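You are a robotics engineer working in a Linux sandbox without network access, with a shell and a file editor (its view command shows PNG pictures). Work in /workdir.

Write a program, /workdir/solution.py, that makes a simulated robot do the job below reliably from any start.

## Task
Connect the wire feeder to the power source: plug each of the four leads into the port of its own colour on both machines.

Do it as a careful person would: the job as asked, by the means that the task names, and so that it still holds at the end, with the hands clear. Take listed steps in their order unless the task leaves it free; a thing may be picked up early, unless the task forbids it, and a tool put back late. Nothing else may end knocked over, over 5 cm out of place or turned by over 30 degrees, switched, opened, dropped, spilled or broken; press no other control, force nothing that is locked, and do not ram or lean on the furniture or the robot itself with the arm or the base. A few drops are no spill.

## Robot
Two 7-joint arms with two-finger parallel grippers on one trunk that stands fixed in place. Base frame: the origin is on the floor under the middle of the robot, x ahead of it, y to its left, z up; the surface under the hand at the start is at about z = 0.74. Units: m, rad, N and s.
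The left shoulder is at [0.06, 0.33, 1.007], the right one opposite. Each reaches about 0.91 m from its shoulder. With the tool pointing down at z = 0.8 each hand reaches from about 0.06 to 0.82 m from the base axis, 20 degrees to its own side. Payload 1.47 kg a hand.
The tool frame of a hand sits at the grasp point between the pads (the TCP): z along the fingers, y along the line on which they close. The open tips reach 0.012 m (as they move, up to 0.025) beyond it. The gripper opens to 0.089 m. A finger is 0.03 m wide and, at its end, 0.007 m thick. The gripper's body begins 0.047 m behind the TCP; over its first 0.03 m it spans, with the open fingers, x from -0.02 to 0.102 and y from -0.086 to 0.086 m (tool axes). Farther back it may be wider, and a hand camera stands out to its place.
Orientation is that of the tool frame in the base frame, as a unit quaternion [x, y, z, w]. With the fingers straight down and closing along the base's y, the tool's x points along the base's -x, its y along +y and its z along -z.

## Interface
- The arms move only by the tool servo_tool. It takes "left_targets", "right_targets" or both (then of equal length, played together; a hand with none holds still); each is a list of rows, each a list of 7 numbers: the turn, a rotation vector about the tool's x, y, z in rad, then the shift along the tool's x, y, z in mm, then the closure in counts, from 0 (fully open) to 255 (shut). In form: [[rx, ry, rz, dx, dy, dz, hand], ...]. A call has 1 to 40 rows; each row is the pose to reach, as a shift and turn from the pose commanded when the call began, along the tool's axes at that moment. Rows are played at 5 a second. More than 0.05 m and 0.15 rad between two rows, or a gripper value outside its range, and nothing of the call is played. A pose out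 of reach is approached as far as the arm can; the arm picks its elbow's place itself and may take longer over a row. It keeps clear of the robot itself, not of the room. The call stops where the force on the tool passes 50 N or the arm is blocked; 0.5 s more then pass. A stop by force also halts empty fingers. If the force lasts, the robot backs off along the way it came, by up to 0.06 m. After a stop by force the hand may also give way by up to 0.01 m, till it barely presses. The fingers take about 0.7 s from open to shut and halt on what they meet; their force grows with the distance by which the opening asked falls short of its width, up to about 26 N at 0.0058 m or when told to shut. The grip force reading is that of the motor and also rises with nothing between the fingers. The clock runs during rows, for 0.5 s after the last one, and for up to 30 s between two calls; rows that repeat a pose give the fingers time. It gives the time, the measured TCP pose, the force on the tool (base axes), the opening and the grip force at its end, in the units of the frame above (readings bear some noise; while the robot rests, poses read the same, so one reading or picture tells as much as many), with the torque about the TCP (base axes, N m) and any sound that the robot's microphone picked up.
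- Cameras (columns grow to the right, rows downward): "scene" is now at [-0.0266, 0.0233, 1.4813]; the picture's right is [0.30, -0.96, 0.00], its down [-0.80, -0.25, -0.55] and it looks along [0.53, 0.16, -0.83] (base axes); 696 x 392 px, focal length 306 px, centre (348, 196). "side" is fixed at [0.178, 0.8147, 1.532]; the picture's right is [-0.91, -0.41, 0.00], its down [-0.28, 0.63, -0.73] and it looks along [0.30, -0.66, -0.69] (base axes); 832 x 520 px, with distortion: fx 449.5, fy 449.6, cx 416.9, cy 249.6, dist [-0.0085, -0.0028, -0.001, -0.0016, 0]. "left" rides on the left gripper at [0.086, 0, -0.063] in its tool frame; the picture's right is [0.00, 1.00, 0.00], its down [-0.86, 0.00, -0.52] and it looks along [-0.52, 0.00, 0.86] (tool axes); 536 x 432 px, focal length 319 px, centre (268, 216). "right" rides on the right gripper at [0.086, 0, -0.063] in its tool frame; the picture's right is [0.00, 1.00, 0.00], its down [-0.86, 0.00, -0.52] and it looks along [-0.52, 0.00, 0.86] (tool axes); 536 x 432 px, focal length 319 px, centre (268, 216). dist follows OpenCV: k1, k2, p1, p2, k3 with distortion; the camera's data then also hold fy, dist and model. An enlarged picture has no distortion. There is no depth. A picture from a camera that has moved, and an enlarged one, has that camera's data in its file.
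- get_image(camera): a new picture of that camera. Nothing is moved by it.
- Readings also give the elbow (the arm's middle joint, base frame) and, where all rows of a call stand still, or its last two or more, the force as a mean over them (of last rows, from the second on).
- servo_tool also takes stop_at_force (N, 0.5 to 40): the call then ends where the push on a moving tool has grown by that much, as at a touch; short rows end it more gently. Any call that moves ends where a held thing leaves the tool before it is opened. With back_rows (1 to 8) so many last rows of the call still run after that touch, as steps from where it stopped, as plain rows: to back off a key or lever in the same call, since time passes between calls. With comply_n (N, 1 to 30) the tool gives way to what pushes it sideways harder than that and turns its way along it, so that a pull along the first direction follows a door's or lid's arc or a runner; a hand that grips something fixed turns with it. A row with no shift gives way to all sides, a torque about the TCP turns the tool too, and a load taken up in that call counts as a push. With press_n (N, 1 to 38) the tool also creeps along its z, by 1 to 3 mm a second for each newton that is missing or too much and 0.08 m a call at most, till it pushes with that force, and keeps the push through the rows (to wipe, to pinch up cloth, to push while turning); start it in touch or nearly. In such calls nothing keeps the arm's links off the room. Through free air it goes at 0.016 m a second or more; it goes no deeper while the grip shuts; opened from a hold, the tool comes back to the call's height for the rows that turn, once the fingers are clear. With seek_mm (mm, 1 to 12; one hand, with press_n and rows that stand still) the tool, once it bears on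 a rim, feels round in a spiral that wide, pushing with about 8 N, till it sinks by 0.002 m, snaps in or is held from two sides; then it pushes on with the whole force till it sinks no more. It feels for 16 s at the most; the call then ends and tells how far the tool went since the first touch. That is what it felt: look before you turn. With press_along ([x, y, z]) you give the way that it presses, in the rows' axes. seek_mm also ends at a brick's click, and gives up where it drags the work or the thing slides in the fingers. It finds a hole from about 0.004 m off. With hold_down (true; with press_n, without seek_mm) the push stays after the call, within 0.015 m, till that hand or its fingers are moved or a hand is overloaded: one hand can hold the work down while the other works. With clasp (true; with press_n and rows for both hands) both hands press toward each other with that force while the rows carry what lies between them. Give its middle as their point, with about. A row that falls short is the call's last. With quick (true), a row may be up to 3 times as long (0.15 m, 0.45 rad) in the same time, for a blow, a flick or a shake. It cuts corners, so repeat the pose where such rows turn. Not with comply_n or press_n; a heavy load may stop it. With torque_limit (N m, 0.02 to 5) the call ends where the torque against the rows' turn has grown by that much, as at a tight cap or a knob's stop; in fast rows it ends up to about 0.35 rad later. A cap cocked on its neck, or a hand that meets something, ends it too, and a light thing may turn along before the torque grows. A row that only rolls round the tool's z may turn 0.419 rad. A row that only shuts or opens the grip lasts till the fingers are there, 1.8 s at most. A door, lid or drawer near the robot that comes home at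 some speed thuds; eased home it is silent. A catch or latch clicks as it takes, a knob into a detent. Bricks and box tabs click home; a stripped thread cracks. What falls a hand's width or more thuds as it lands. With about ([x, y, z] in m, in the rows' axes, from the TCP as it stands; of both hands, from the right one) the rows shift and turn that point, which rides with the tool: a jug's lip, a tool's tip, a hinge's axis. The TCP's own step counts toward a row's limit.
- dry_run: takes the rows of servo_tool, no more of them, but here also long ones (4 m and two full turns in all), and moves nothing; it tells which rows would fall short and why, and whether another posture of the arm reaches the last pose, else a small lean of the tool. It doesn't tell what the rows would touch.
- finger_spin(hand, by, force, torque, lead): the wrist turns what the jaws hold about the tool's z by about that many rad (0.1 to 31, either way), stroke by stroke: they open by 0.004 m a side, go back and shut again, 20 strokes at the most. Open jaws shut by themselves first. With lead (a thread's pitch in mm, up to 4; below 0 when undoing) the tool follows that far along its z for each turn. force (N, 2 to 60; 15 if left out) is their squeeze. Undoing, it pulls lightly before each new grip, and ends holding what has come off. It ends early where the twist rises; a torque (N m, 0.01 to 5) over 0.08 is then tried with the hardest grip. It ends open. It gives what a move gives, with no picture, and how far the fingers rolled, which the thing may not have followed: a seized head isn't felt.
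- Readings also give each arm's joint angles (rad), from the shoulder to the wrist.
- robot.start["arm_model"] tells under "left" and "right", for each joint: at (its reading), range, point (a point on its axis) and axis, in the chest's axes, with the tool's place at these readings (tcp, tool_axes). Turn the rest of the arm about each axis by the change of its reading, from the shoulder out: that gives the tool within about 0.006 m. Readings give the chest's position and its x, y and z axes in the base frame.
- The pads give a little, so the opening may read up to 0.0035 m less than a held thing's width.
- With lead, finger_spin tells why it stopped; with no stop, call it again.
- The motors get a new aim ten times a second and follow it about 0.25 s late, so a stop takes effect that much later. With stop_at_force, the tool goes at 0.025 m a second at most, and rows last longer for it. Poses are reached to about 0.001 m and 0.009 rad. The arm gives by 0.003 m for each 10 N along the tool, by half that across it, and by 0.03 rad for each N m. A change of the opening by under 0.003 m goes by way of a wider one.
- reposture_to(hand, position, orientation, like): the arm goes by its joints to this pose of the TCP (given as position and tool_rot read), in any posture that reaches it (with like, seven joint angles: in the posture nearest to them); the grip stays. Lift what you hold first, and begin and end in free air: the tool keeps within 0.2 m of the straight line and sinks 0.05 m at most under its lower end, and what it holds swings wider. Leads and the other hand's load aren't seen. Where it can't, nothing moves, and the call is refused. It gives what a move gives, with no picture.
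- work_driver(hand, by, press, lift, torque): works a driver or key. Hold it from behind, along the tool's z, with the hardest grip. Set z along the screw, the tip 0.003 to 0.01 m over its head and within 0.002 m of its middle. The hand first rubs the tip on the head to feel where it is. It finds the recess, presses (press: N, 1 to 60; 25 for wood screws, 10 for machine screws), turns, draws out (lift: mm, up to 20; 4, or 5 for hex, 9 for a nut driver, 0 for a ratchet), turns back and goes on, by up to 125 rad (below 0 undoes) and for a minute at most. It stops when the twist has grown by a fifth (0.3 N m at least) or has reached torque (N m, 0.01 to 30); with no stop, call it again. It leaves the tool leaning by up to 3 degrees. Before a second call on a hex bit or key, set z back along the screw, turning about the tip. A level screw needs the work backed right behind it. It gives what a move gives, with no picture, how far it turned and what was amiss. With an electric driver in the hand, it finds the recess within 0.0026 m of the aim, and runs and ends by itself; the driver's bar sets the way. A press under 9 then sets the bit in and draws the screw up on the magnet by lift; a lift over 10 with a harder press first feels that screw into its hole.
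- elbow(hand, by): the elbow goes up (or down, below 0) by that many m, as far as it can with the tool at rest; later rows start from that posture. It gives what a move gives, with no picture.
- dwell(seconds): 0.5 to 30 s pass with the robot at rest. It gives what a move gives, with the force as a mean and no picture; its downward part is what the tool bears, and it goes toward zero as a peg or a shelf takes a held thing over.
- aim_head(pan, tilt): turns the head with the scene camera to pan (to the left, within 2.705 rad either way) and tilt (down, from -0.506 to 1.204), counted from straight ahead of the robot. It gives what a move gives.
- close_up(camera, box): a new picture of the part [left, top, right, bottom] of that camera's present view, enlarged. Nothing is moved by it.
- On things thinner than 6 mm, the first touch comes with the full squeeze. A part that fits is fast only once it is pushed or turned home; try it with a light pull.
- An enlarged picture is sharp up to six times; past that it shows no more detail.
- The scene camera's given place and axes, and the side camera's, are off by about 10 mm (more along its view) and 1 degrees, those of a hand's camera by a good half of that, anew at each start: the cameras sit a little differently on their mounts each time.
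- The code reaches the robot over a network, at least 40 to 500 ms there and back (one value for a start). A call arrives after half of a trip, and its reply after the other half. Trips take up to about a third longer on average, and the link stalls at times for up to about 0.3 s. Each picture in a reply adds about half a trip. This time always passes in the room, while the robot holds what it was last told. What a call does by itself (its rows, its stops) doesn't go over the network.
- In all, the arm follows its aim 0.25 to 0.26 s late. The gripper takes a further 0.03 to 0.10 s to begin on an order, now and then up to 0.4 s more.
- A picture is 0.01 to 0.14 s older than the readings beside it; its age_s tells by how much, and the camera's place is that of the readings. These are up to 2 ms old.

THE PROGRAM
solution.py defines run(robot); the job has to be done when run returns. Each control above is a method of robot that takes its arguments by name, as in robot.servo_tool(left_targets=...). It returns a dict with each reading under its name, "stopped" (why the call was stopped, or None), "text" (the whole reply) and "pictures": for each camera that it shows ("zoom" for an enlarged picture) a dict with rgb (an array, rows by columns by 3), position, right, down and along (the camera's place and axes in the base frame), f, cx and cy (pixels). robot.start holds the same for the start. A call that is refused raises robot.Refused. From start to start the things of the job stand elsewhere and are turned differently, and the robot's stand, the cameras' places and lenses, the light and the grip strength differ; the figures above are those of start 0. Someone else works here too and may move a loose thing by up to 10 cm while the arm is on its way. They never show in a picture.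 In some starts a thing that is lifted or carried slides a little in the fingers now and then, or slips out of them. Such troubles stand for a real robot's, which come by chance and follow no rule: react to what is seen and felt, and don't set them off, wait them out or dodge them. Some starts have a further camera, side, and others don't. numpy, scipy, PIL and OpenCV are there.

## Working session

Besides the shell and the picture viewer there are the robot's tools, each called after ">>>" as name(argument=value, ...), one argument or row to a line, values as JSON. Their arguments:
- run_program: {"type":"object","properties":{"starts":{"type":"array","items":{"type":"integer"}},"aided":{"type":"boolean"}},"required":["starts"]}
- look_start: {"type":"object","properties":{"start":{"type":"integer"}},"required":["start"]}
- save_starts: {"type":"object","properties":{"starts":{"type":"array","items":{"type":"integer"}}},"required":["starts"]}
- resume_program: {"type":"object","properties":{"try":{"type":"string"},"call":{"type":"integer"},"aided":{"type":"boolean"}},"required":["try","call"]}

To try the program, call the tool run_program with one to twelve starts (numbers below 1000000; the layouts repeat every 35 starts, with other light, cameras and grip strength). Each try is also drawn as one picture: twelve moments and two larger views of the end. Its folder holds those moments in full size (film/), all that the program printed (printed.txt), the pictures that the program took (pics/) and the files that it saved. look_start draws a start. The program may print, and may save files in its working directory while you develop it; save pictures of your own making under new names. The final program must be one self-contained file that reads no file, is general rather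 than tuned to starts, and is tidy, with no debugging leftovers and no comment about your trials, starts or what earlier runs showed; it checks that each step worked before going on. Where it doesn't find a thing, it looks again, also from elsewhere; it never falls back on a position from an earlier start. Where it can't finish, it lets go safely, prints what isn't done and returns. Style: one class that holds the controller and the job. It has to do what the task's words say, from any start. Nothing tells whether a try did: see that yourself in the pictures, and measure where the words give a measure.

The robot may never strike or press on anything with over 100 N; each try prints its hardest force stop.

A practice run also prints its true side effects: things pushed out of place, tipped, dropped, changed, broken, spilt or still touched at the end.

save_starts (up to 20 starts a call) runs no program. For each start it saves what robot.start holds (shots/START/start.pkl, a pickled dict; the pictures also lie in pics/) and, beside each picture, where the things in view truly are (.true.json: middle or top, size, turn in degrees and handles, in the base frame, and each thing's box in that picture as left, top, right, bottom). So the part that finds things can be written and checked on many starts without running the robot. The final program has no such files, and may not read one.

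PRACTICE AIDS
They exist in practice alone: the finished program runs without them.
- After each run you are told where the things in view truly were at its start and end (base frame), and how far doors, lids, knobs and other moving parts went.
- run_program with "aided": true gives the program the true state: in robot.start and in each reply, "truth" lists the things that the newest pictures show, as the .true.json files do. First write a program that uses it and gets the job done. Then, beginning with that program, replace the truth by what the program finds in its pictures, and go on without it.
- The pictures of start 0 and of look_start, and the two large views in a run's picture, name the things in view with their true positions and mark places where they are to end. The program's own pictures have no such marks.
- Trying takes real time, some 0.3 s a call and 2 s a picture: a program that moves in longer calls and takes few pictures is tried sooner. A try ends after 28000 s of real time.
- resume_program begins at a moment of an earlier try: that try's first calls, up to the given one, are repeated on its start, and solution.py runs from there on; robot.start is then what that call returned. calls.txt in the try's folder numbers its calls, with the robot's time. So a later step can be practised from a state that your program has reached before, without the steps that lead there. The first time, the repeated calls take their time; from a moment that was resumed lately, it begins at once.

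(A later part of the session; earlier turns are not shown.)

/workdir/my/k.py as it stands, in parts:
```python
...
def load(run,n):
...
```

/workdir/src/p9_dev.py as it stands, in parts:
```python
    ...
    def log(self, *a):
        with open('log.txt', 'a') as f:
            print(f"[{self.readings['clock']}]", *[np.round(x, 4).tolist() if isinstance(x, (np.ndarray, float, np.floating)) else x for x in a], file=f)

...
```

```bash
cd /workdir && cat src/p8*.py src/p9*.py; cat my/ev.py my/lg.sh my/k.py; ls; ls my
```

```text
    # ----------------------------------------------------------------------- job

    def check_ports(self):
        """See which ports hold their plugs, and push home those that stand loose."""
        self.sounds.clear()
        self.stand_by()
        for machine in self.machines:
            gaps = self.inspect(machine)
            machine.seated = {colour for colour, gap in (gaps or {}).items() if gap < SEATED}
            if gaps is not None:
                machine.plugged = set(gaps)
                for colour in machine.plugged - machine.seated:
                    self.log('RESEAT', colour)  # DEV
                    self.reseat(machine, colour, gaps[colour])

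    def advance(self):
        """Look over the table, from elsewhere if need be, and deal with one plug. Tells whether there was one."""
        for guessing, viewpoint in itertools.product((False, True), SURVEYS):
            chart = self.survey(*viewpoint)
            errands = self.errands(chart, guessing)
            self.log('errands', *[f"{p.colour}({p.place[0]:.3f},{p.place[1]:.3f},{np.degrees(p.yaw):.0f},{p.score:.2f})" for p, m in errands])  # DEV
            for plug, machine in errands:
                ways = (self.plug_in, self.lay_out)
                if any(way(chart, plug, machine) for way in (ways[::-1] if machine.setbacks[plug.colour] % 4 == 3 else ways)):
                    machine.setbacks[plug.colour] += plug.colour not in machine.plugged
                    self.log('=== ', plug.colour, 'IN' if plug.colour in machine.plugged else 'not in')  # DEV
                    return True
        return False

    def unfinished(self):
        """The ports that have not been seen with their plugs seated."""
        return [f"the {colour} port of the {side} machine" for side, machine in zip(HANDS, self.machines)
                for colour in COLOURS if colour not in machine.seated]

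    def work(self):
        idle = 0
        for _ in range(ROUNDS):
            if not self.measured:
                self.measured = self.measure_machines()
                idle += not self.measured
            elif "pop" in self.sounds or all(len(machine.plugged) == len(COLOURS) for machine in self.machines):
                self.check_ports()
                if not self.unfinished():
                    return
            elif not self.advance():
                idle += 1
                self.check_ports()
            if idle > 2:
                return

    def run(self):
        for _ in range(3):
            try:
                self.work()
                break
            except self.robot.Refused as refusal:
                print("A call was refused:", refusal)
                for hand in HANDS:
                    if not self.opening[hand]:
                        self.give_up_hold(hand)
        for hand in HANDS:
            self.withdraw(hand, self.park_pose(hand))
        if len(self.machines) < 2:
            print("Not done: the two machines were not found, and no lead is plugged in.")
        elif self.unfinished():
            print("Not done: no plug was seen seated in " + ", ".join(self.unfinished()) + ".")
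        else:
            print("Done: all four leads are seated in both machines.")
        self.finish()  # DEV
    # DEVBEGIN
    count = 0
    truth = []

    def log(self, *a):
        with open('log.txt', 'a') as f:
            print(f"[{self.readings['clock']}]", *[np.round(x, 4).tolist() if isinstance(x, (np.ndarray, float, np.floating)) else x for x in a], file=f)

    def trace(self, hand, goal, options):
        r = self.readings
        extra = [l[:110] for l in r['text'].split('\n') if not l.startswith(('left_', 'right_', 'chest', 'head pan', 'clock', 'left j', 'right j'))]
        d, a = self.apart(goal, self.pose(hand))
        self.log('   .', hand[0], r[hand + '_position'], f'err {1000 * d:.1f} {a:.3f} F', r[hand + '_contact_force'], 'w', r[hand + '_grip_width'], 'q', np.round(r[hand + '_joint angles'], 1), *extra)

    def keep(self, name, views, **more):
        import pickle, copy
        self.count += 1
        small = []
        for v in views:
            v = copy.copy(v); v.gains = self.gains[v.camera]
            v.rgb = cv2.imencode('.png', np.rint(v.rgb / v.gains).clip(0, 255).astype(np.uint8))[1]; small.append(v)
        pickle.dump(dict(views=small, machines=self.machines, mount=self.mount, table=self.table, outline=self.table_outline, truth=self.truth, clock=self.readings['clock'], **more), open(f'k{self.count:03d}_{name}.pkl', 'wb'))
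        self.log('kept', self.count, name)

    def inhand(self, v, held, nose, lean):
        place, axes = v.tool
        self.keep('inhand', [v], held=held)
        T = [t for t in self.truth if t['name'] == held.colour + ' plug']
        msg = ''
        if T:
            t = min(T, key=lambda t: np.linalg.norm(t['centre'] - place))
            way = axes @ np.array([np.cos(lean), 0, np.sin(lean)])
            e = np.array(t['centre']) - (place + axes @ held.tip - 0.027 * way)
            msg = 'true-est: along %.1f across %.1f up %.1f tilt %.0f' % (1000 * e @ way, 1000 * e @ axes[:, 1], 1000 * e[2], t['tilt'] - 90 - np.degrees(np.arcsin(way[2])))
        self.log('INHAND nose %.1f lean %.2f' % (1000 * nose, lean), msg)

    def finish(self):
        print('setbacks', [{k: v for k, v in m.setbacks.items() if v} for m in self.machines])
        print('ports', [(c, np.round(self.port(m, c) - 0.013 * heading(m.yaw), 3).tolist()) for c in COLOURS for m in self.machines], file=open('log.txt', 'a'))
    # DEVEND


def run(robot):
    LeadPlugger(robot).run()
import sys,re,glob,numpy as np
quiet='-q' in sys.argv
for r in sorted(glob.glob('/workdir/runs/'+sys.argv[1]+'*')):
    print(r.split('/')[-1]); cur=[];odd=False;ports=[];k=0;ks=0
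    for l in open(r+'/log.txt'):
        t,_,s=l.strip().partition(' '); s=s.strip()
        if s.startswith('kept'):
            k=s.split()[1]
            if 'survey' in s: ks=k
        elif s.startswith('deliver'): cur+=[t,f'k{ks}',' '.join(s.split()[:3])]
        elif s.startswith('lay out'): cur+=[t,f'k{ks}',re.sub(r'(\.\d\d\d)\d',r'\1',s).replace('lay out ','LAY ').replace(', ',',')]; odd|=not quiet
        elif s.startswith('hover'):
            w=s.split()
            if int(w[-4])>0 or float(w[-2])>0.008: cur.append(f'hover(k{k} cl{w[-4]} mv{w[-2]})'); odd|=float(w[-2])>0.008 or int(w[-4])>25
        elif s.startswith('outline'): sc=float(s.split()[-1])
        elif s.startswith('INHAND'):
            n=list(map(float,re.findall(r'-?\d+\.?\d*',s)))
            if n[0]<0.8 or not 0.8<n[1]<1.12 or sc<0.47 or len(n)>2 and (abs(n[4])>1.8 or abs(n[5])>5): cur.append(f'hold(k{k} {n} {sc})'); odd=True
        elif s.startswith(('not seen','NO GRIP','lead not','RESEAT','SEEK','reposture ref','push 23','push 30')): cur.append(f'{s}(k{k})'); odd|=not (quiet and s.startswith(('SEEK','push 23')) and 'True' in s)
        elif s.startswith('rests') and ' 0' in s: cur.append(s)
        elif s.startswith('dry') and ks: cur.append('dry') if 'dry' not in cur else 0
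        elif s.startswith('port seen'):
            if 'None' in s or np.linalg.norm(eval(s[14:]))>2.1: cur.append(s); odd=True
        elif s.startswith('PORT'): w=s.split(); ports.append((float(w[3]),float(w[5]),float(w[7]),k))
        elif s.startswith('.'):
            for key,name in (('held thing left','OUT'),('heard: pop','POP'),('passed its limit','FORCE'),('blocked','BLOCKED'),('thud','THUD')):
                if key in s: cur.append(name+t); odd=True
        elif s.startswith('==='):
            if odd or ('not in' in s and 'LAY' not in ' '.join(cur)): print('  ',*cur,'=>',s.split(None,2)[2])
            cur=[];odd=False
    if cur: print('   rest:',*cur)
    if ports:
        p=np.array([q[:3] for q in ports]); print('   ports',len(p),'gap',p[:,0].min(),p[:,0].max(),'clear',p[:,1].min(),'col',p[:,2].min(), [q for q in ports if q[0]>1.5 or q[1]<0.42 or q[2]<0.75])
#!/bin/bash
# lg.sh run t0 t1
awk -v a=$2 -v b=$3 '{t=substr($1,2)+0; if (t>=a && t<=b) print}' /workdir/runs/$1/log.txt | cut -c1-${4:-330}
"""helpers for kept records"""
import sys,pickle,glob,cv2,numpy as np,importlib
sys.path.insert(0,'/workdir'); sys.path.insert(0,'/workdir/my')
import solution as S
from collections import Counter
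def load(run,n):
    f=glob.glob(f'/workdir/runs/{run}/k{int(n):03d}_*.pkl')[0]
    d=pickle.load(open(f,'rb'))
    P=S.LeadPlugger.__new__(S.LeadPlugger)
    P.mount=d['mount'];P.machines=d['machines'];P.table=d['table'];P.gains={};P.readings={'clock':d['clock']};P.table_outline=d.get('outline',np.zeros((0,2)))
    P.log=lambda *a:None
    for v in d['views']:
        v.rgb=cv2.imdecode(v.rgb,1).astype(np.float32)*v.gains; P.gains[v.camera]=v.gains
    d['name']=f.split('_')[-1][:-4]
    return P,d
def bgr(v): return np.ascontiguousarray(v.rgb.clip(0,255).astype(np.uint8)[...,::-1])
def tile(ims,cols,out,maxw=1700):
    H=max(i.shape[0] for i in ims);W=max(i.shape[1] for i in ims)
    ims=[cv2.copyMakeBorder(i,0,H-i.shape[0],0,W-i.shape[1],0) for i in ims]
    while len(ims)%cols: ims.append(np.zeros_like(ims[0]))
    im=np.vstack([np.hstack(ims[i:i+cols]) for i in range(0,len(ims),cols)])
    if im.shape[1]>maxw:
        k=maxw/im.shape[1]; im=cv2.resize(im,None,fx=k,fy=k,interpolation=cv2.INTER_AREA)
    cv2.imwrite(out,im)
if __name__=='__main__':
    run=sys.argv[1]; cols=int(sys.argv[2]); ims=[]
    for n in sys.argv[3:]:
        P,d=load(run,n)
        for v in d['views']:
            im=bgr(v); cv2.putText(im,f"{n} {d['name']} {v.camera}",(5,18),0,0.55,(0,255,255),1); ims.append(im)
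    tile(ims,cols,'/workdir/my/out.png')
__pycache__
build.sh
my
pics
runs
shots
solution.py
src
start0
a.py
b.py
base.py
ev.py
fit.pkl
fit.py
geo.py
geom.py
ih.pkl
ih.py
k.py
lay.py
lg.sh
m1.png
m2.png
m3.png
mont.py
ns.py
out.png
slips.py
sm.sh
t.png
tile.py
truths.py
vis.py
```

```bash
cd /workdir && ls runs | tail -30; ls shots | head -50 | tr '\n' ' '; cat my/vis.py; cat my/sm.sh; ls runs/011*9* | head -30; df -h . | tail -1
```

```text
003_start0
004_start0
005_start0
006_start19
006_start28
006_start32
007_start7
008_start7
009_start1
009_start13
009_start19
009_start2
009_start3
009_start4
009_start5
009_start6
010_start1
010_start13
010_start19
010_start2
010_start3
010_start4
011_start8
011_start9
0 1 10 11 12 13 14 15 16 17 18 19 2 20 21 22 23 24 25 26 27 28 29 3 30 31 32 33 34 4 5 6 7 8 9 import numpy as np, cv2
COL={'red':(0,0,255),'yellow':(0,220,255),'blue':(255,80,0),'black':(0,0,0)}
def draw(chart,plugs=(),cables=()):
    im=np.where((chart.bare>0)[...,None],np.array([190,200,210.]),np.array([130,130,130.]))
    for c in COL: a=chart.like[c][...,None]; im=im*(1-a)+a*np.array(COL[c])
    im=np.ascontiguousarray(im[::-1,::-1].astype(np.uint8)); H,W=im.shape[:2]
    px=lambda p:(int(W-1-(p[1]-chart.origin[1])/chart.cell),int(H-1-(p[0]-chart.origin[0])/chart.cell))
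    for p in plugs:
        u=np.array([np.cos(p.yaw),np.sin(p.yaw),0])
        cv2.arrowedLine(im,px(p.place),px(p.place+0.04*u),(0,160,0),1); q=px(p.place)
        cv2.putText(im,'%.2f'%p.score,(q[0]-10,q[1]-12),0,0.4,(120,0,120),1)
    for c in cables:
        for _,p,_ in c: cv2.circle(im,px(p),1,(255,255,255),-1)
    return im
#!/bin/bash
grep -v '^\[[0-9.]*\]    \.' /workdir/runs/$1/log.txt | grep -v -e kept -e '^ports' | cut -c1-${2:-150}
calls.txt
film
film.png
k001_survey.pkl
k002_hover.pkl
k003_survey.pkl
k004_hover.pkl
k005_inhand.pkl
k006_inhand.pkl
k007_inhand.pkl
k008_inhand.pkl
k009_inhand.pkl
k010_inhand.pkl
k011_port.pkl
k012_port.pkl
k013_port.pkl
k014_port.pkl
k015_port.pkl
k016_port.pkl
k017_port.pkl
k018_port.pkl
k019_survey.pkl
k020_hover.pkl
k021_inhand.pkl
k022_inhand.pkl
k023_inhand.pkl
k024_inhand.pkl
k025_inhand.pkl
k026_inhand.pkl
k027_port.pkl
/dev/vda        252G  2.9G   79G   4% /
```

View /workdir/start0/pics/000_side.png

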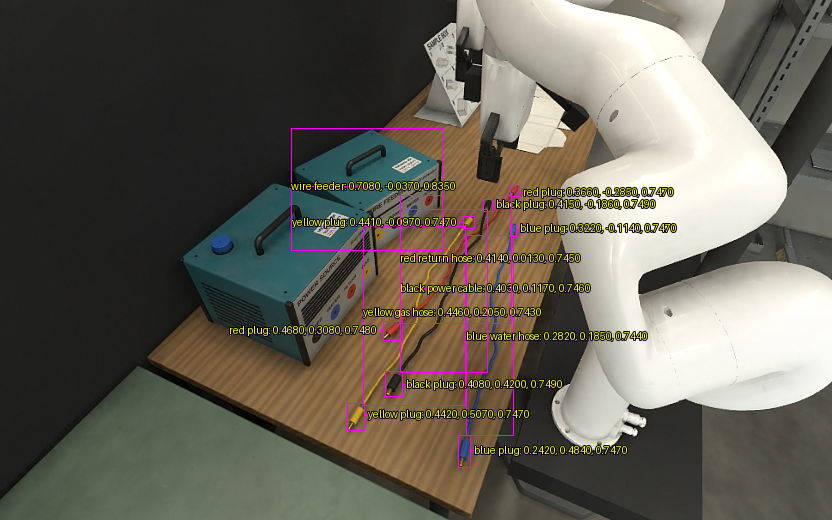

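```bash
cd /workdir && python3 my/k.py 011_start9 2 1 3 && ls shots/9 shots/9/pics; cat my/lay.py | head -40
```

```text
shots/9:
pics
start.pkl

shots/9/pics:
000_left.json
000_left.png
000_left.true.json
000_right.json
000_right.png
000_right.true.json
000_scene.json
000_scene.png
000_scene.true.json
000_side.json
000_side.png
000_side.true.json
import sys,re,glob,numpy as np
for r in sorted(glob.glob('/workdir/runs/'+sys.argv[1]+'*')):
    print(r.split('/')[-1]); cur=None; last=[]
    for l in open(r+'/log.txt'):
        if 'errands' in l:
            now=[(m[0],*map(float,m[1:])) for m in re.findall(r'(\w+)\(([-\d.]+),([-\d.]+),([-\d.]+),([-\d.]+)\)',l)]
            if cur:
                t,p,to,info=cur; c=[q for q in now if q[0]==p[0] and np.hypot(q[1]-to[0],q[2]-to[1])<0.2]
                print('  ',t,p[:4],'->',(round(to[0],3),round(to[1],3),round(np.degrees(to[2]))),'got',c[0][1:4] if c else None,info); cur=None
            last=now
        elif 'plans' in l: why=l.split()[-1]
        elif 'lay out' in l:
            n=list(map(float,re.findall(r'-?\d+\.?\d*',l))); p=min(last,key=lambda q:np.hypot(q[1]-n[1],q[2]-n[2]))
            cur=[n[0],p,(n[8],n[9],n[11]),f'r{n[4]} cl{n[7]:.0f} why{why}']
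        elif 'held thing left' in l and cur: cur[3]+=' OUT'
```

View /workdir/my/out.png

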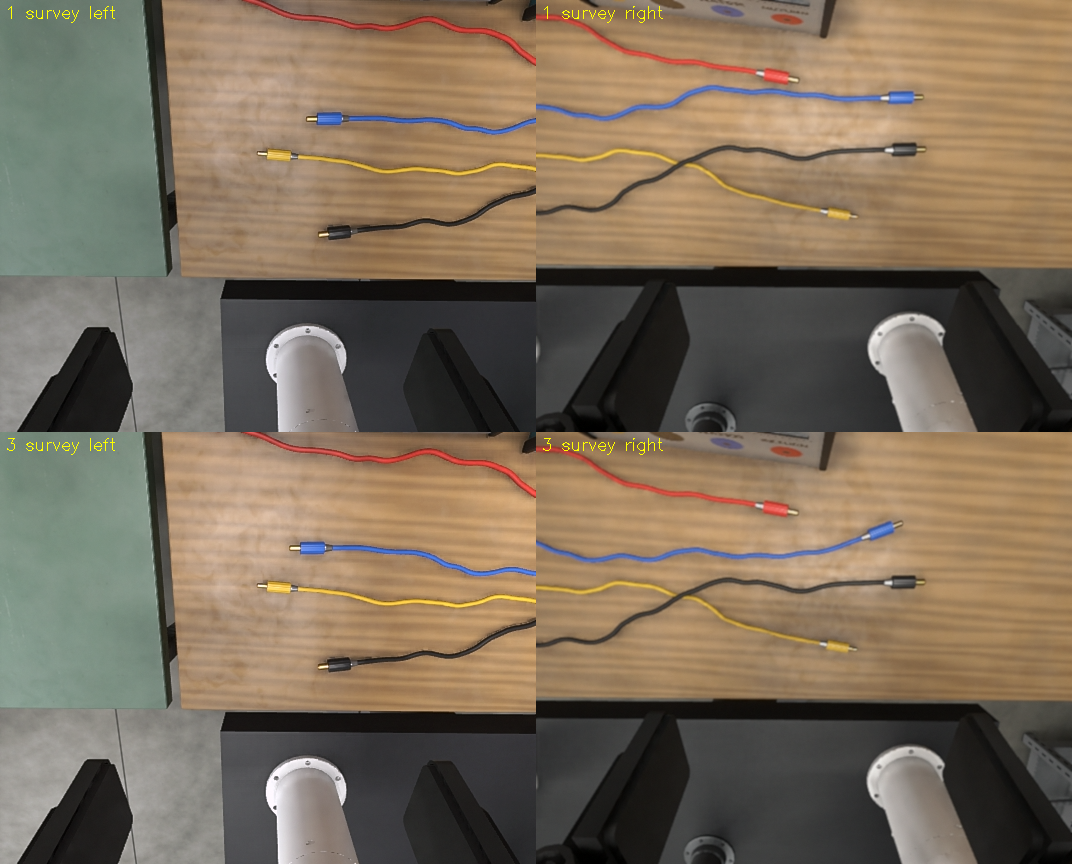

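```bash
cd /workdir && cat my/truths.py; python3 - <<'E'
import json,glob,numpy as np,pickle
rows=[]
for s in range(35):
    T={}
    for f in glob.glob(f'shots/{s}/pics/*.true.json'):
        d=json.load(open(f))
        d=d if isinstance(d,list) else d.get('things',d)
        for t in d:
            c=t.get('centre') or t.get('middle')
            T[(t['name'],round(c[0],2),round(c[1],2))]=t
    pl=np.array([k[1:] for k in T if 'plug' in k[0]])
    m=[(k,T[k].get('turn')) for k in T if k[0] in('power source','wire feeder')]
    st=pickle.load(open(f'shots/{s}/start.pkl','rb'))
    print(s,len(pl),pl.min(0),pl.max(0),sorted(m),[round(st['pictures'][h]['f']) for h in('left','right')])
E
```

```text
import json,glob,pickle,numpy as np
def truth(i):
    T={}
    for f in glob.glob(f'/workdir/shots/{i}/pics/*.true.json'):
        for t in json.load(open(f))['things']:
            T[(t['name'],tuple(t['centre']) if 'centre' in t else None)]=t
    return list(T.values())
if __name__=='__main__':
  for i in range(35):
    s=pickle.load(open(f'shots/{i}/start.pkl','rb'))
    print(i,s['left_position'],s['right_position'],s['chest position'],s['head pan, tilt'],{c:(p['f'],p['rgb'].shape[:2]) for c,p in s['pictures'].items()}, s['pictures']['scene']['position'])
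    for t in sorted(truth(i),key=lambda t:t['name']):
        if 'hose' in t['name'] or 'cable' in t['name']: continue
        print('   ',t['name'][:9],t['centre'],t.get('yaw'),t.get('tilt'),t['size'] if 'plug' not in t['name'] else '',end=';')
    print()
0 8 [ 0.24 -0.28] [0.47 0.51] [(('wire feeder', 0.71, -0.04), None)] [319, 319]
1 8 [ 0.33 -0.3 ] [0.62 0.45] [] [319, 319]
2 8 [ 0.41 -0.36] [0.61 0.41] [] [319, 319]
3 8 [ 0.33 -0.38] [0.55 0.42] [] [319, 319]
4 8 [ 0.28 -0.31] [0.56 0.47] [(('power source', 0.72, 0.24), None)] [319, 319]
5 8 [ 0.33 -0.39] [0.58 0.42] [] [319, 319]
6 8 [ 0.3  -0.38] [0.57 0.3 ] [] [319, 319]
7 8 [ 0.33 -0.36] [0.55 0.42] [] [319, 319]
8 8 [ 0.32 -0.32] [0.56 0.46] [(('power source', 0.77, 0.28), None)] [319, 319]
9 8 [ 0.27 -0.29] [0.56 0.47] [(('power source', 0.69, 0.27), None), (('wire feeder', 0.65, -0.06), None)] [319, 319]
10 8 [ 0.25 -0.36] [0.45 0.39] [(('power source', 0.65, 0.19), None)] [319, 319]
11 8 [ 0.31 -0.3 ] [0.55 0.45] [] [319, 319]
12 8 [ 0.35 -0.38] [0.63 0.36] [] [319, 319]
13 8 [ 0.23 -0.29] [0.49 0.44] [] [319, 319]
14 8 [ 0.28 -0.27] [0.59 0.44] [] [319, 319]
15 8 [ 0.35 -0.25] [0.57 0.48] [] [319, 319]
16 8 [ 0.26 -0.32] [0.48 0.41] [(('power source', 0.66, 0.2), None), (('wire feeder', 0.66, -0.16), None)] [319, 319]
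17 8 [ 0.27 -0.34] [0.46 0.39] [] [319, 319]
18 8 [ 0.27 -0.28] [0.51 0.35] [(('power source', 0.65, 0.26), None), (('wire feeder', 0.65, -0.07), None)] [319, 319]
19 8 [ 0.26 -0.31] [0.46 0.35] [(('power source', 0.64, 0.2), None), (('wire feeder', 0.65, -0.13), None)] [319, 319]
20 8 [ 0.32 -0.27] [0.57 0.43] [] [319, 319]
21 8 [ 0.28 -0.36] [0.53 0.41] [] [319, 319]
22 8 [ 0.31 -0.24] [0.53 0.51] [] [319, 319]
23 8 [ 0.24 -0.21] [0.46 0.44] [(('wire feeder', 0.68, -0.01), None)] [319, 319]
24 8 [ 0.27 -0.32] [0.49 0.47] [(('power source', 0.68, 0.27), None), (('wire feeder', 0.69, -0.1), None)] [319, 319]
25 8 [ 0.23 -0.29] [0.43 0.43] [(('power source', 0.67, 0.25), None)] [319, 319]
26 8 [ 0.28 -0.39] [0.51 0.36] [(('power source', 0.68, 0.16), None), (('wire feeder', 0.65, -0.18), None)] [319, 319]
27 8 [ 0.26 -0.27] [0.46 0.45] [(('power source', 0.65, 0.27), None)] [319, 319]
28 8 [ 0.39 -0.32] [0.63 0.42] [] [319, 319]
29 8 [ 0.29 -0.25] [0.6  0.47] [] [319, 319]
30 8 [ 0.34 -0.23] [0.59 0.56] [] [319, 319]
31 8 [ 0.41 -0.35] [0.61 0.42] [] [319, 319]
32 8 [ 0.28 -0.27] [0.53 0.47] [(('wire feeder', 0.74, -0.05), None)] [319, 319]
33 8 [ 0.41 -0.35] [0.68 0.4 ] [] [319, 319]
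34 8 [ 0.23 -0.37] [0.54 0.42] [(('wire feeder', 0.66, -0.11), None)] [319, 319]
```

```bash
cd /workdir && grep -n -e calib -e 'port seen' -e '===' -e 'station' runs/011_start9/log.txt | cut -c1-200 | awk -F'[][]' '$2>1200' | head -40; ls runs/011_start9 | tail -50 | tr '\n' ' '; python3 - <<'E'
import re,glob,numpy as np
# forces at stage (line before 2nd INHAND)
for r in sorted(glob.glob('/workdir/runs/010*')):
    F=[];last=None
    for l in open(r+'/log.txt'):
        m=re.search(r' F \[([^\]]*)\]',l)
        if m: last=np.linalg.norm(eval(m.group(1)))
        if 'port seen' in l: F.append(round(last,1))
    print(r[-12:],F)
E
```

```text
984:[1237.7] ===  red not in
1002:[1264.2] ===  red not in
1022:[1298.7] ===  red not in
1082:[1393.3] port seen off [-0.8022, -6.9539, 4.0]
1088:[1404.9] ===  red not in
1106:[1464.9] calib 55 rms px 0.1245 x [-0.0022, -0.0086, 0.0092, 0.007, 0.0088, -0.0073, -0.0038, 0.0022, 0.0018, -0.0069, -0.0042, -0.0074, 0.7398, 0.5556, 0.2719, 0.0004, 0.5144, -0.0721, -0.017] s
1154:[1511.4] ===  yellow not in
1209:[1585.9] ===  yellow IN
1249:[1616.8] ===  red not in
1271:[1653.5] ===  red not in
1287:[1676.0] ===  red not in
1345:[1778.0] port seen off [0.0, 0.0, 1.0]
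1356:[1799.6] port seen off [0.0, 0.0, 0.0]
1367:[1825.3] port seen off [0.0, 0.0, 1.0]
1379:[1842.8] ===  red IN
k197_port.pkl k198_survey.pkl k199_hover.pkl k200_survey.pkl k201_hover.pkl k202_inhand.pkl k203_inhand.pkl k204_inhand.pkl k205_inhand.pkl k206_inhand.pkl k207_inhand.pkl k208_port.pkl k209_port.pkl k210_port.pkl k211_port.pkl k212_port.pkl k213_port.pkl k214_port.pkl k215_port.pkl k216_survey.pkl k217_hover.pkl k218_survey.pkl k219_hover.pkl k220_inhand.pkl k221_survey.pkl k222_hover.pkl k223_survey.pkl k224_hover.pkl k225_inhand.pkl k226_inhand.pkl k227_inhand.pkl k228_inhand.pkl k229_inhand.pkl k230_inhand.pkl k231_inhand.pkl k232_inhand.pkl k233_inhand.pkl k234_inhand.pkl k235_port.pkl k236_port.pkl k237_port.pkl k238_port.pkl k239_port.pkl k240_port.pkl k241_port.pkl k242_port.pkl log.txt pics printed.txt solution.py s/010_start1 [np.float64(1.5), np.float64(0.6), np.float64(0.6), np.float64(0.3), np.float64(1.0), np.float64(0.7), np.float64(0.4), np.float64(0.7)]
/010_start13 [np.float64(0.3), np.float64(0.8), np.float64(1.1), np.float64(0.7), np.float64(0.5), np.float64(0.2), np.float64(0.7), np.float64(0.6), np.float64(1.7)]
/010_start19 [np.float64(0.6), np.float64(0.6), np.float64(0.3), np.float64(0.9), np.float64(1.3), np.float64(1.2), np.float64(0.9), np.float64(1.7), np.float64(0.8)]
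s/010_start2 [np.float64(0.4), np.float64(0.7), np.float64(0.8), np.float64(1.2), np.float64(1.3), np.float64(1.4), np.float64(1.5), np.float64(1.1), np.float64(0.9)]
s/010_start3 [np.float64(1.0), np.float64(1.1), np.float64(1.0), np.float64(0.2), np.float64(1.1), np.float64(0.6), np.float64(0.9), np.float64(0.7)]
s/010_start4 [np.float64(1.3), np.float64(2.0), np.float64(1.0), np.float64(1.4), np.float64(0.5), np.float64(0.6), np.float64(0.7), np.float64(0.4), np.float64(0.8), np.float64(0.7)]
```

```bash
cd /workdir && my/lg.sh 011_start9 1264 1405 210 | sed 's/ q \[[^]]*\]//' | cut -c1-200; grep calib runs/011_start9/log.txt | cut -c1-260
```

```text
[1264.2]    . l [0.4314, 0.1021, 0.8118] err 0.6 0.007 F [-0.3, 0.2, -0.4] w 0.022
[1264.2] ===  red not in
[1266.2]    . l [0.4312, 0.1008, 1.0487] err 1.3 0.006 F [-0.5, -0.4, -0.7] w 0.022
[1269.7]    . l [0.3422, 0.3927, 1.0967] err 0.3 0.004 F [-0.3, 0.2, -0.7] w 0.089
[1272.7]    . r [0.3421, -0.1678, 1.0969] err 0.5 0.002 F [-0.2, -0.4, 0.0] w 0.089
[1272.7] kept 178 survey
[1272.7] errands red(0.508,0.032,-46,0.62)
[1272.7] rests 4 grasps 6
[1277.8]    . r [0.3301, -0.4599, 1.1398] err 0.2 0.004 F [-1.1, -0.1, 0.1] w 0.089
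[1277.8] lay out left red [0.5079, 0.0318] -46 to [0.4479, 0.1218] -14 spot [0.3258, 0.1066] r 0.004 lean 0.0 clutter 110
[1281.7]    . l [0.3257, 0.1074, 0.8104] err 0.8 0.004 F [0.8, 0.4, 0.0] w 0.0164
[1281.7] kept 179 hover
[1284.3]    . l [0.3258, 0.1065, 0.7817] err 0.2 0.004 F [0.3, 0.5, -1.3] w 0.0164
[1286.8]    . l [0.3263, 0.1065, 0.771] err 5.5 0.002 F [-0.2, 0.1, 1.8] w 0.0164 stopped in row 9 (left hand): the force on the tool changed by as much as was asked; the 
[1287.9]    . l [0.3258, 0.1065, 0.7713] err 0.8 0.004 F [-0.4, 0.4, 0.6] w 0.0161
[1289.8]    . l [0.326, 0.1068, 0.7716] err 0.6 0.003 F [0.0, 0.2, 1.0] w 0.0051
[1291.1]    . l [0.3258, 0.106, 0.8117] err 0.7 0.005 F [-1.5, -0.1, -0.7] w 0.0051
[1293.4]    . l [0.2531, 0.0905, 0.7848] err 0.8 0.003 F [0.6, -0.5, 0.7] w 0.0051
[1295.6]    . l [0.254, 0.0897, 0.7726] err 6.2 0.002 F [1.2, -1.2, 2.7] w 0.0051 stopped in row 7 (left hand): the force on the tool changed by as much as was asked; the 
[1297.2]    . l [0.2534, 0.0902, 0.7721] err 0.7 0.000 F [-0.2, 1.1, 0.2] w 0.0221
[1298.7]    . l [0.2531, 0.0903, 0.8126] err 0.5 0.002 F [0.1, -0.3, 0.9] w 0.0221
[1298.7] ===  red not in
[1300.6]    . l [0.2528, 0.0915, 1.0486] err 1.7 0.003 F [0.0, 0.1, -0.1] w 0.0221
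[1304.6]    . l [0.3427, 0.3931, 1.0968] err 0.6 0.003 F [0.2, -0.4, 0.1] w 0.0889
[1308.4]    . r [0.3428, -0.1666, 1.0972] err 1.0 0.002 F [0.4, -0.2, -0.9] w 0.089
[1308.4] kept 180 survey
[1308.4] errands red(0.442,0.042,-20,0.91)
[1308.4] plans 3 clutter 52
[1308.4] deliver right red lean 0.96
[1314.1]    . r [0.4012, 0.0573, 0.8119] err 0.4 0.002 F [-0.2, 0.2, 0.3] w 0.0235
[1314.1] kept 181 hover
[1314.1] hover red [0.4438, 0.0413, 0.7473] -0.3428 [0.96, 0.99, 0.0, 1.0, 0.0, 0.44, 0.0] clutter 27 moved 0.0024 0.0075
[1317.3]    . r [0.4263, 0.0482, 0.7836] err 0.8 0.001 F [0.4, 0.6, 0.6] w 0.0235
[1320.0]    . r [0.426, 0.0481, 0.7685] err 1.5 0.005 F [0.0, 1.2, 2.8] w 0.0235
[1321.3]    . r [0.4265, 0.0479, 0.7673] err 1.7 0.005 F [0.3, 1.4, 2.7] w 0.0235
[1322.9]    . r [0.4268, 0.0479, 0.7676] err 1.9 0.009 F [0.4, 1.9, 3.0] w 0.0148
[1322.9]    outline red [-1.9, 0.5, 0.1, -1.3, 1.4] 0.5199999809265137
[1322.9] kept 182 inhand
[1322.9] INHAND nose 3.2 lean 0.98 true-est: along 0.4 across -0.4 up -0.8 tilt 1
[1328.0]    . r [0.4302, -0.1239, 0.8362] err 9.1 0.024 F [0.9, 14.5, -3.3] w 0.0148
[1328.0]    outline red [-0.4, -0.0, 0.1, -0.7, -0.2] 0.550000011920929
[1328.0] kept 183 inhand
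[1328.0] INHAND nose 3.0 lean 0.99 true-est: along 0.3 across 0.5 up -0.8 tilt 1
[1331.6]    . r [0.4605, -0.1274, 0.8107] err 9.2 0.022 F [-2.0, 12.9, 0.2] w 0.0148
[1334.4]    . r [0.4664, -0.1234, 0.8115] err 22.1 0.036 F [-2.2, 7.1, 0.2] w 0.0148 stopped in row 10 (right hand): the force on the tool changed by as much as was asked;
[1351.7]    . r [0.4702, -0.1209, 0.808] err 16.6 0.084 F [-9.3, 3.3, 4.2] w 0.0148 the right tool went since the first touch: [0.0016, 0.0019, -0.0035]
[1354.9]    . r [0.4673, -0.1202, 0.8076] err 4.1 0.002 F [-1.7, 3.5, 0.5] w 0.0148
[1357.4]    . r [0.4442, -0.1194, 0.8063] err 5.4 0.002 F [0.5, 2.1, 0.5] w 0.0148
[1359.3]    . r [0.4307, -0.1252, 0.8337] err 7.6 0.023 F [1.1, 13.5, -1.6] w 0.0148
[1359.3]    outline red [-0.3, 0.6, -0.9, 2.1, -1.2] 0.5400000214576721
[1359.3] kept 184 inhand
[1359.3] INHAND nose 2.1 lean 0.96 true-est: along -0.2 across 0.3 up 0.4 tilt 0
[1359.3] EXP S0 red right touch -1.7 depth 1.9 [] F [-9.3  3.3  4.2] dz -0.9 rot 0.084 t 20.1 stop False after [-1.7, 3.5, 0.5] False slide -0.3 dlean -0.04
[1359.3]    outline red [0.1, 0.5, -0.2, 0.1, -1.2] 0.5299999713897705
[1359.3] kept 185 inhand
[1359.3] INHAND nose 2.2 lean 0.96 true-est: along -0.3 across 0.3 up 0.6 tilt 0
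[1363.8]    . r [0.4603, -0.1288, 0.8113] err 8.2 0.018 F [-1.5, 11.5, -0.4] w 0.0148
[1366.4]    . r [0.4656, -0.1249, 0.8108] err 22.4 0.033 F [-2.2, 6.5, 0.1] w 0.0148 stopped in row 9 (right hand): the force on the tool changed by as much as was asked; 
[1370.2]    . r [0.4727, -0.1214, 0.81] err 17.3 0.073 F [-20.0, 3.9, 2.8] w 0.0153
[1373.2]    . r [0.4702, -0.1194, 0.8098] err 4.6 0.004 F [-3.7, 4.8, 0.2] w 0.0147 stopped in row 12 (right hand): the force on the tool changed by as much as was asked; 
[1376.0]    . r [0.4487, -0.118, 0.8101] err 2.9 0.007 F [-0.7, 2.4, 0.6] w 0.0147
[1377.9]    . r [0.4319, -0.1255, 0.8366] err 7.4 0.021 F [2.3, 13.7, -2.4] w 0.0147
[1377.9]    outline red [-0.4, 0.4, 0.4, 1.3, -1.5] 0.550000011920929
[1377.9] kept 186 inhand
[1377.9] INHAND nose 1.3 lean 0.93 true-est: along -0.4 across 0.0 up -0.1 tilt 1
[1377.9] EXP S1 red right touch -3.4 depth 2.0 [] F [-20.    3.9   2.8] dz -0.7 rot 0.073 t 6.4 stop False after [-3.7, 4.8, 0.2] True slide -0.4 dlean -0.02
[1377.9]    outline red [0.0, 0.5, -0.2, 0.1, -1.5] 0.5400000214576721
[1377.9] kept 187 inhand
[1377.9] INHAND nose 1.4 lean 0.93 true-est: along -0.4 across 0.0 up 0.1 tilt 1
[1382.5]    . r [0.4621, -0.1294, 0.812] err 7.5 0.023 F [-0.6, 11.3, 0.6] w 0.0147
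[1385.7]    . r [0.472, -0.1217, 0.8103] err 16.7 0.062 F [-1.8, 3.7, 0.1] w 0.0154 the right tool went since the first touch: [0.0059, 0.0073, -0.0015] stopped in row 5 (
[1388.9]    . r [0.4656, -0.1213, 0.8095] err 1.1 0.004 F [-0.8, 2.8, 0.4] w 0.0154
[1391.4]    . r [0.4465, -0.12, 0.8089] err 2.4 0.003 F [0.3, 3.0, 0.4] w 0.0154
[1393.3]    . r [0.4326, -0.1263, 0.8372] err 6.8 0.021 F [2.0, 13.1, -3.0] w 0.0154
[1393.3]    outline red [-0.1, 0.6, -0.7, 2.0, -2.1] 0.5299999713897705
[1393.3] kept 188 inhand
[1393.3] INHAND nose 0.6 lean 0.90 true-est: along -0.4 across 0.2 up 0.6 tilt 0
[1393.3] EXP S2 red right touch -7.0 depth 1.4 [] F [-1.8  3.7  0.1] dz -0.6 rot 0.062 t 3.2 stop True after [-0.8, 2.8, 0.4] False slide -0.1 dlean -0.03
[1393.3]    outline red [-0.0, 0.5, 0.0, 0.1, -2.0] 0.5299999713897705
[1393.3] kept 189 inhand
[1393.3] INHAND nose 0.6 lean 0.89 true-est: along -0.4 across 0.2 up 0.6 tilt 0
[1393.3] port seen off [-0.8022, -6.9539, 4.0]
[1398.2]    . r [0.4265, 0.046, 0.8261] err 0.9 0.007 F [1.2, -0.9, 0.4] w 0.0147
[1399.5]    . r [0.4258, 0.0467, 0.7879] err 1.2 0.002 F [0.1, 0.6, -0.1] w 0.0147
[1401.8]    . r [0.4256, 0.0467, 0.7688] err 1.2 0.002 F [-0.1, -0.6, 1.4] w 0.0147
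[1403.3]    . r [0.4256, 0.0468, 0.7691] err 1.3 0.002 F [0.1, 1.1, 1.1] w 0.0249
[1404.9]    . r [0.4267, 0.046, 0.8081] err 1.5 0.005 F [-0.2, -0.1, 0.3] w 0.0249
[1404.9] ===  red not in
[60.1] calib 61 rms px 0.1294 x [-0.0015, -0.0087, 0.0092, 0.0065, 0.007, -0.0075, -0.0045, 0.0025, 0.0021, -0.0057, -0.0028, -0.0077, 0.7398, 0.5556, 0.2718, 0.0001, 0.523, -0.0466, -0.1148] sd [0.0001, 0.0002, 0.0001, 0.0005, 0.0004, 0.0004, 0.0001, 0.0002, 
[1464.9] calib 55 rms px 0.1245 x [-0.0022, -0.0086, 0.0092, 0.007, 0.0088, -0.0073, -0.0038, 0.0022, 0.0018, -0.0069, -0.0042, -0.0074, 0.7398, 0.5556, 0.2719, 0.0004, 0.5144, -0.0721, -0.017] sd [0.0002, 0.0002, 0.0001, 0.0005, 0.0004, 0.0004, 0.0002, 0.0002
```

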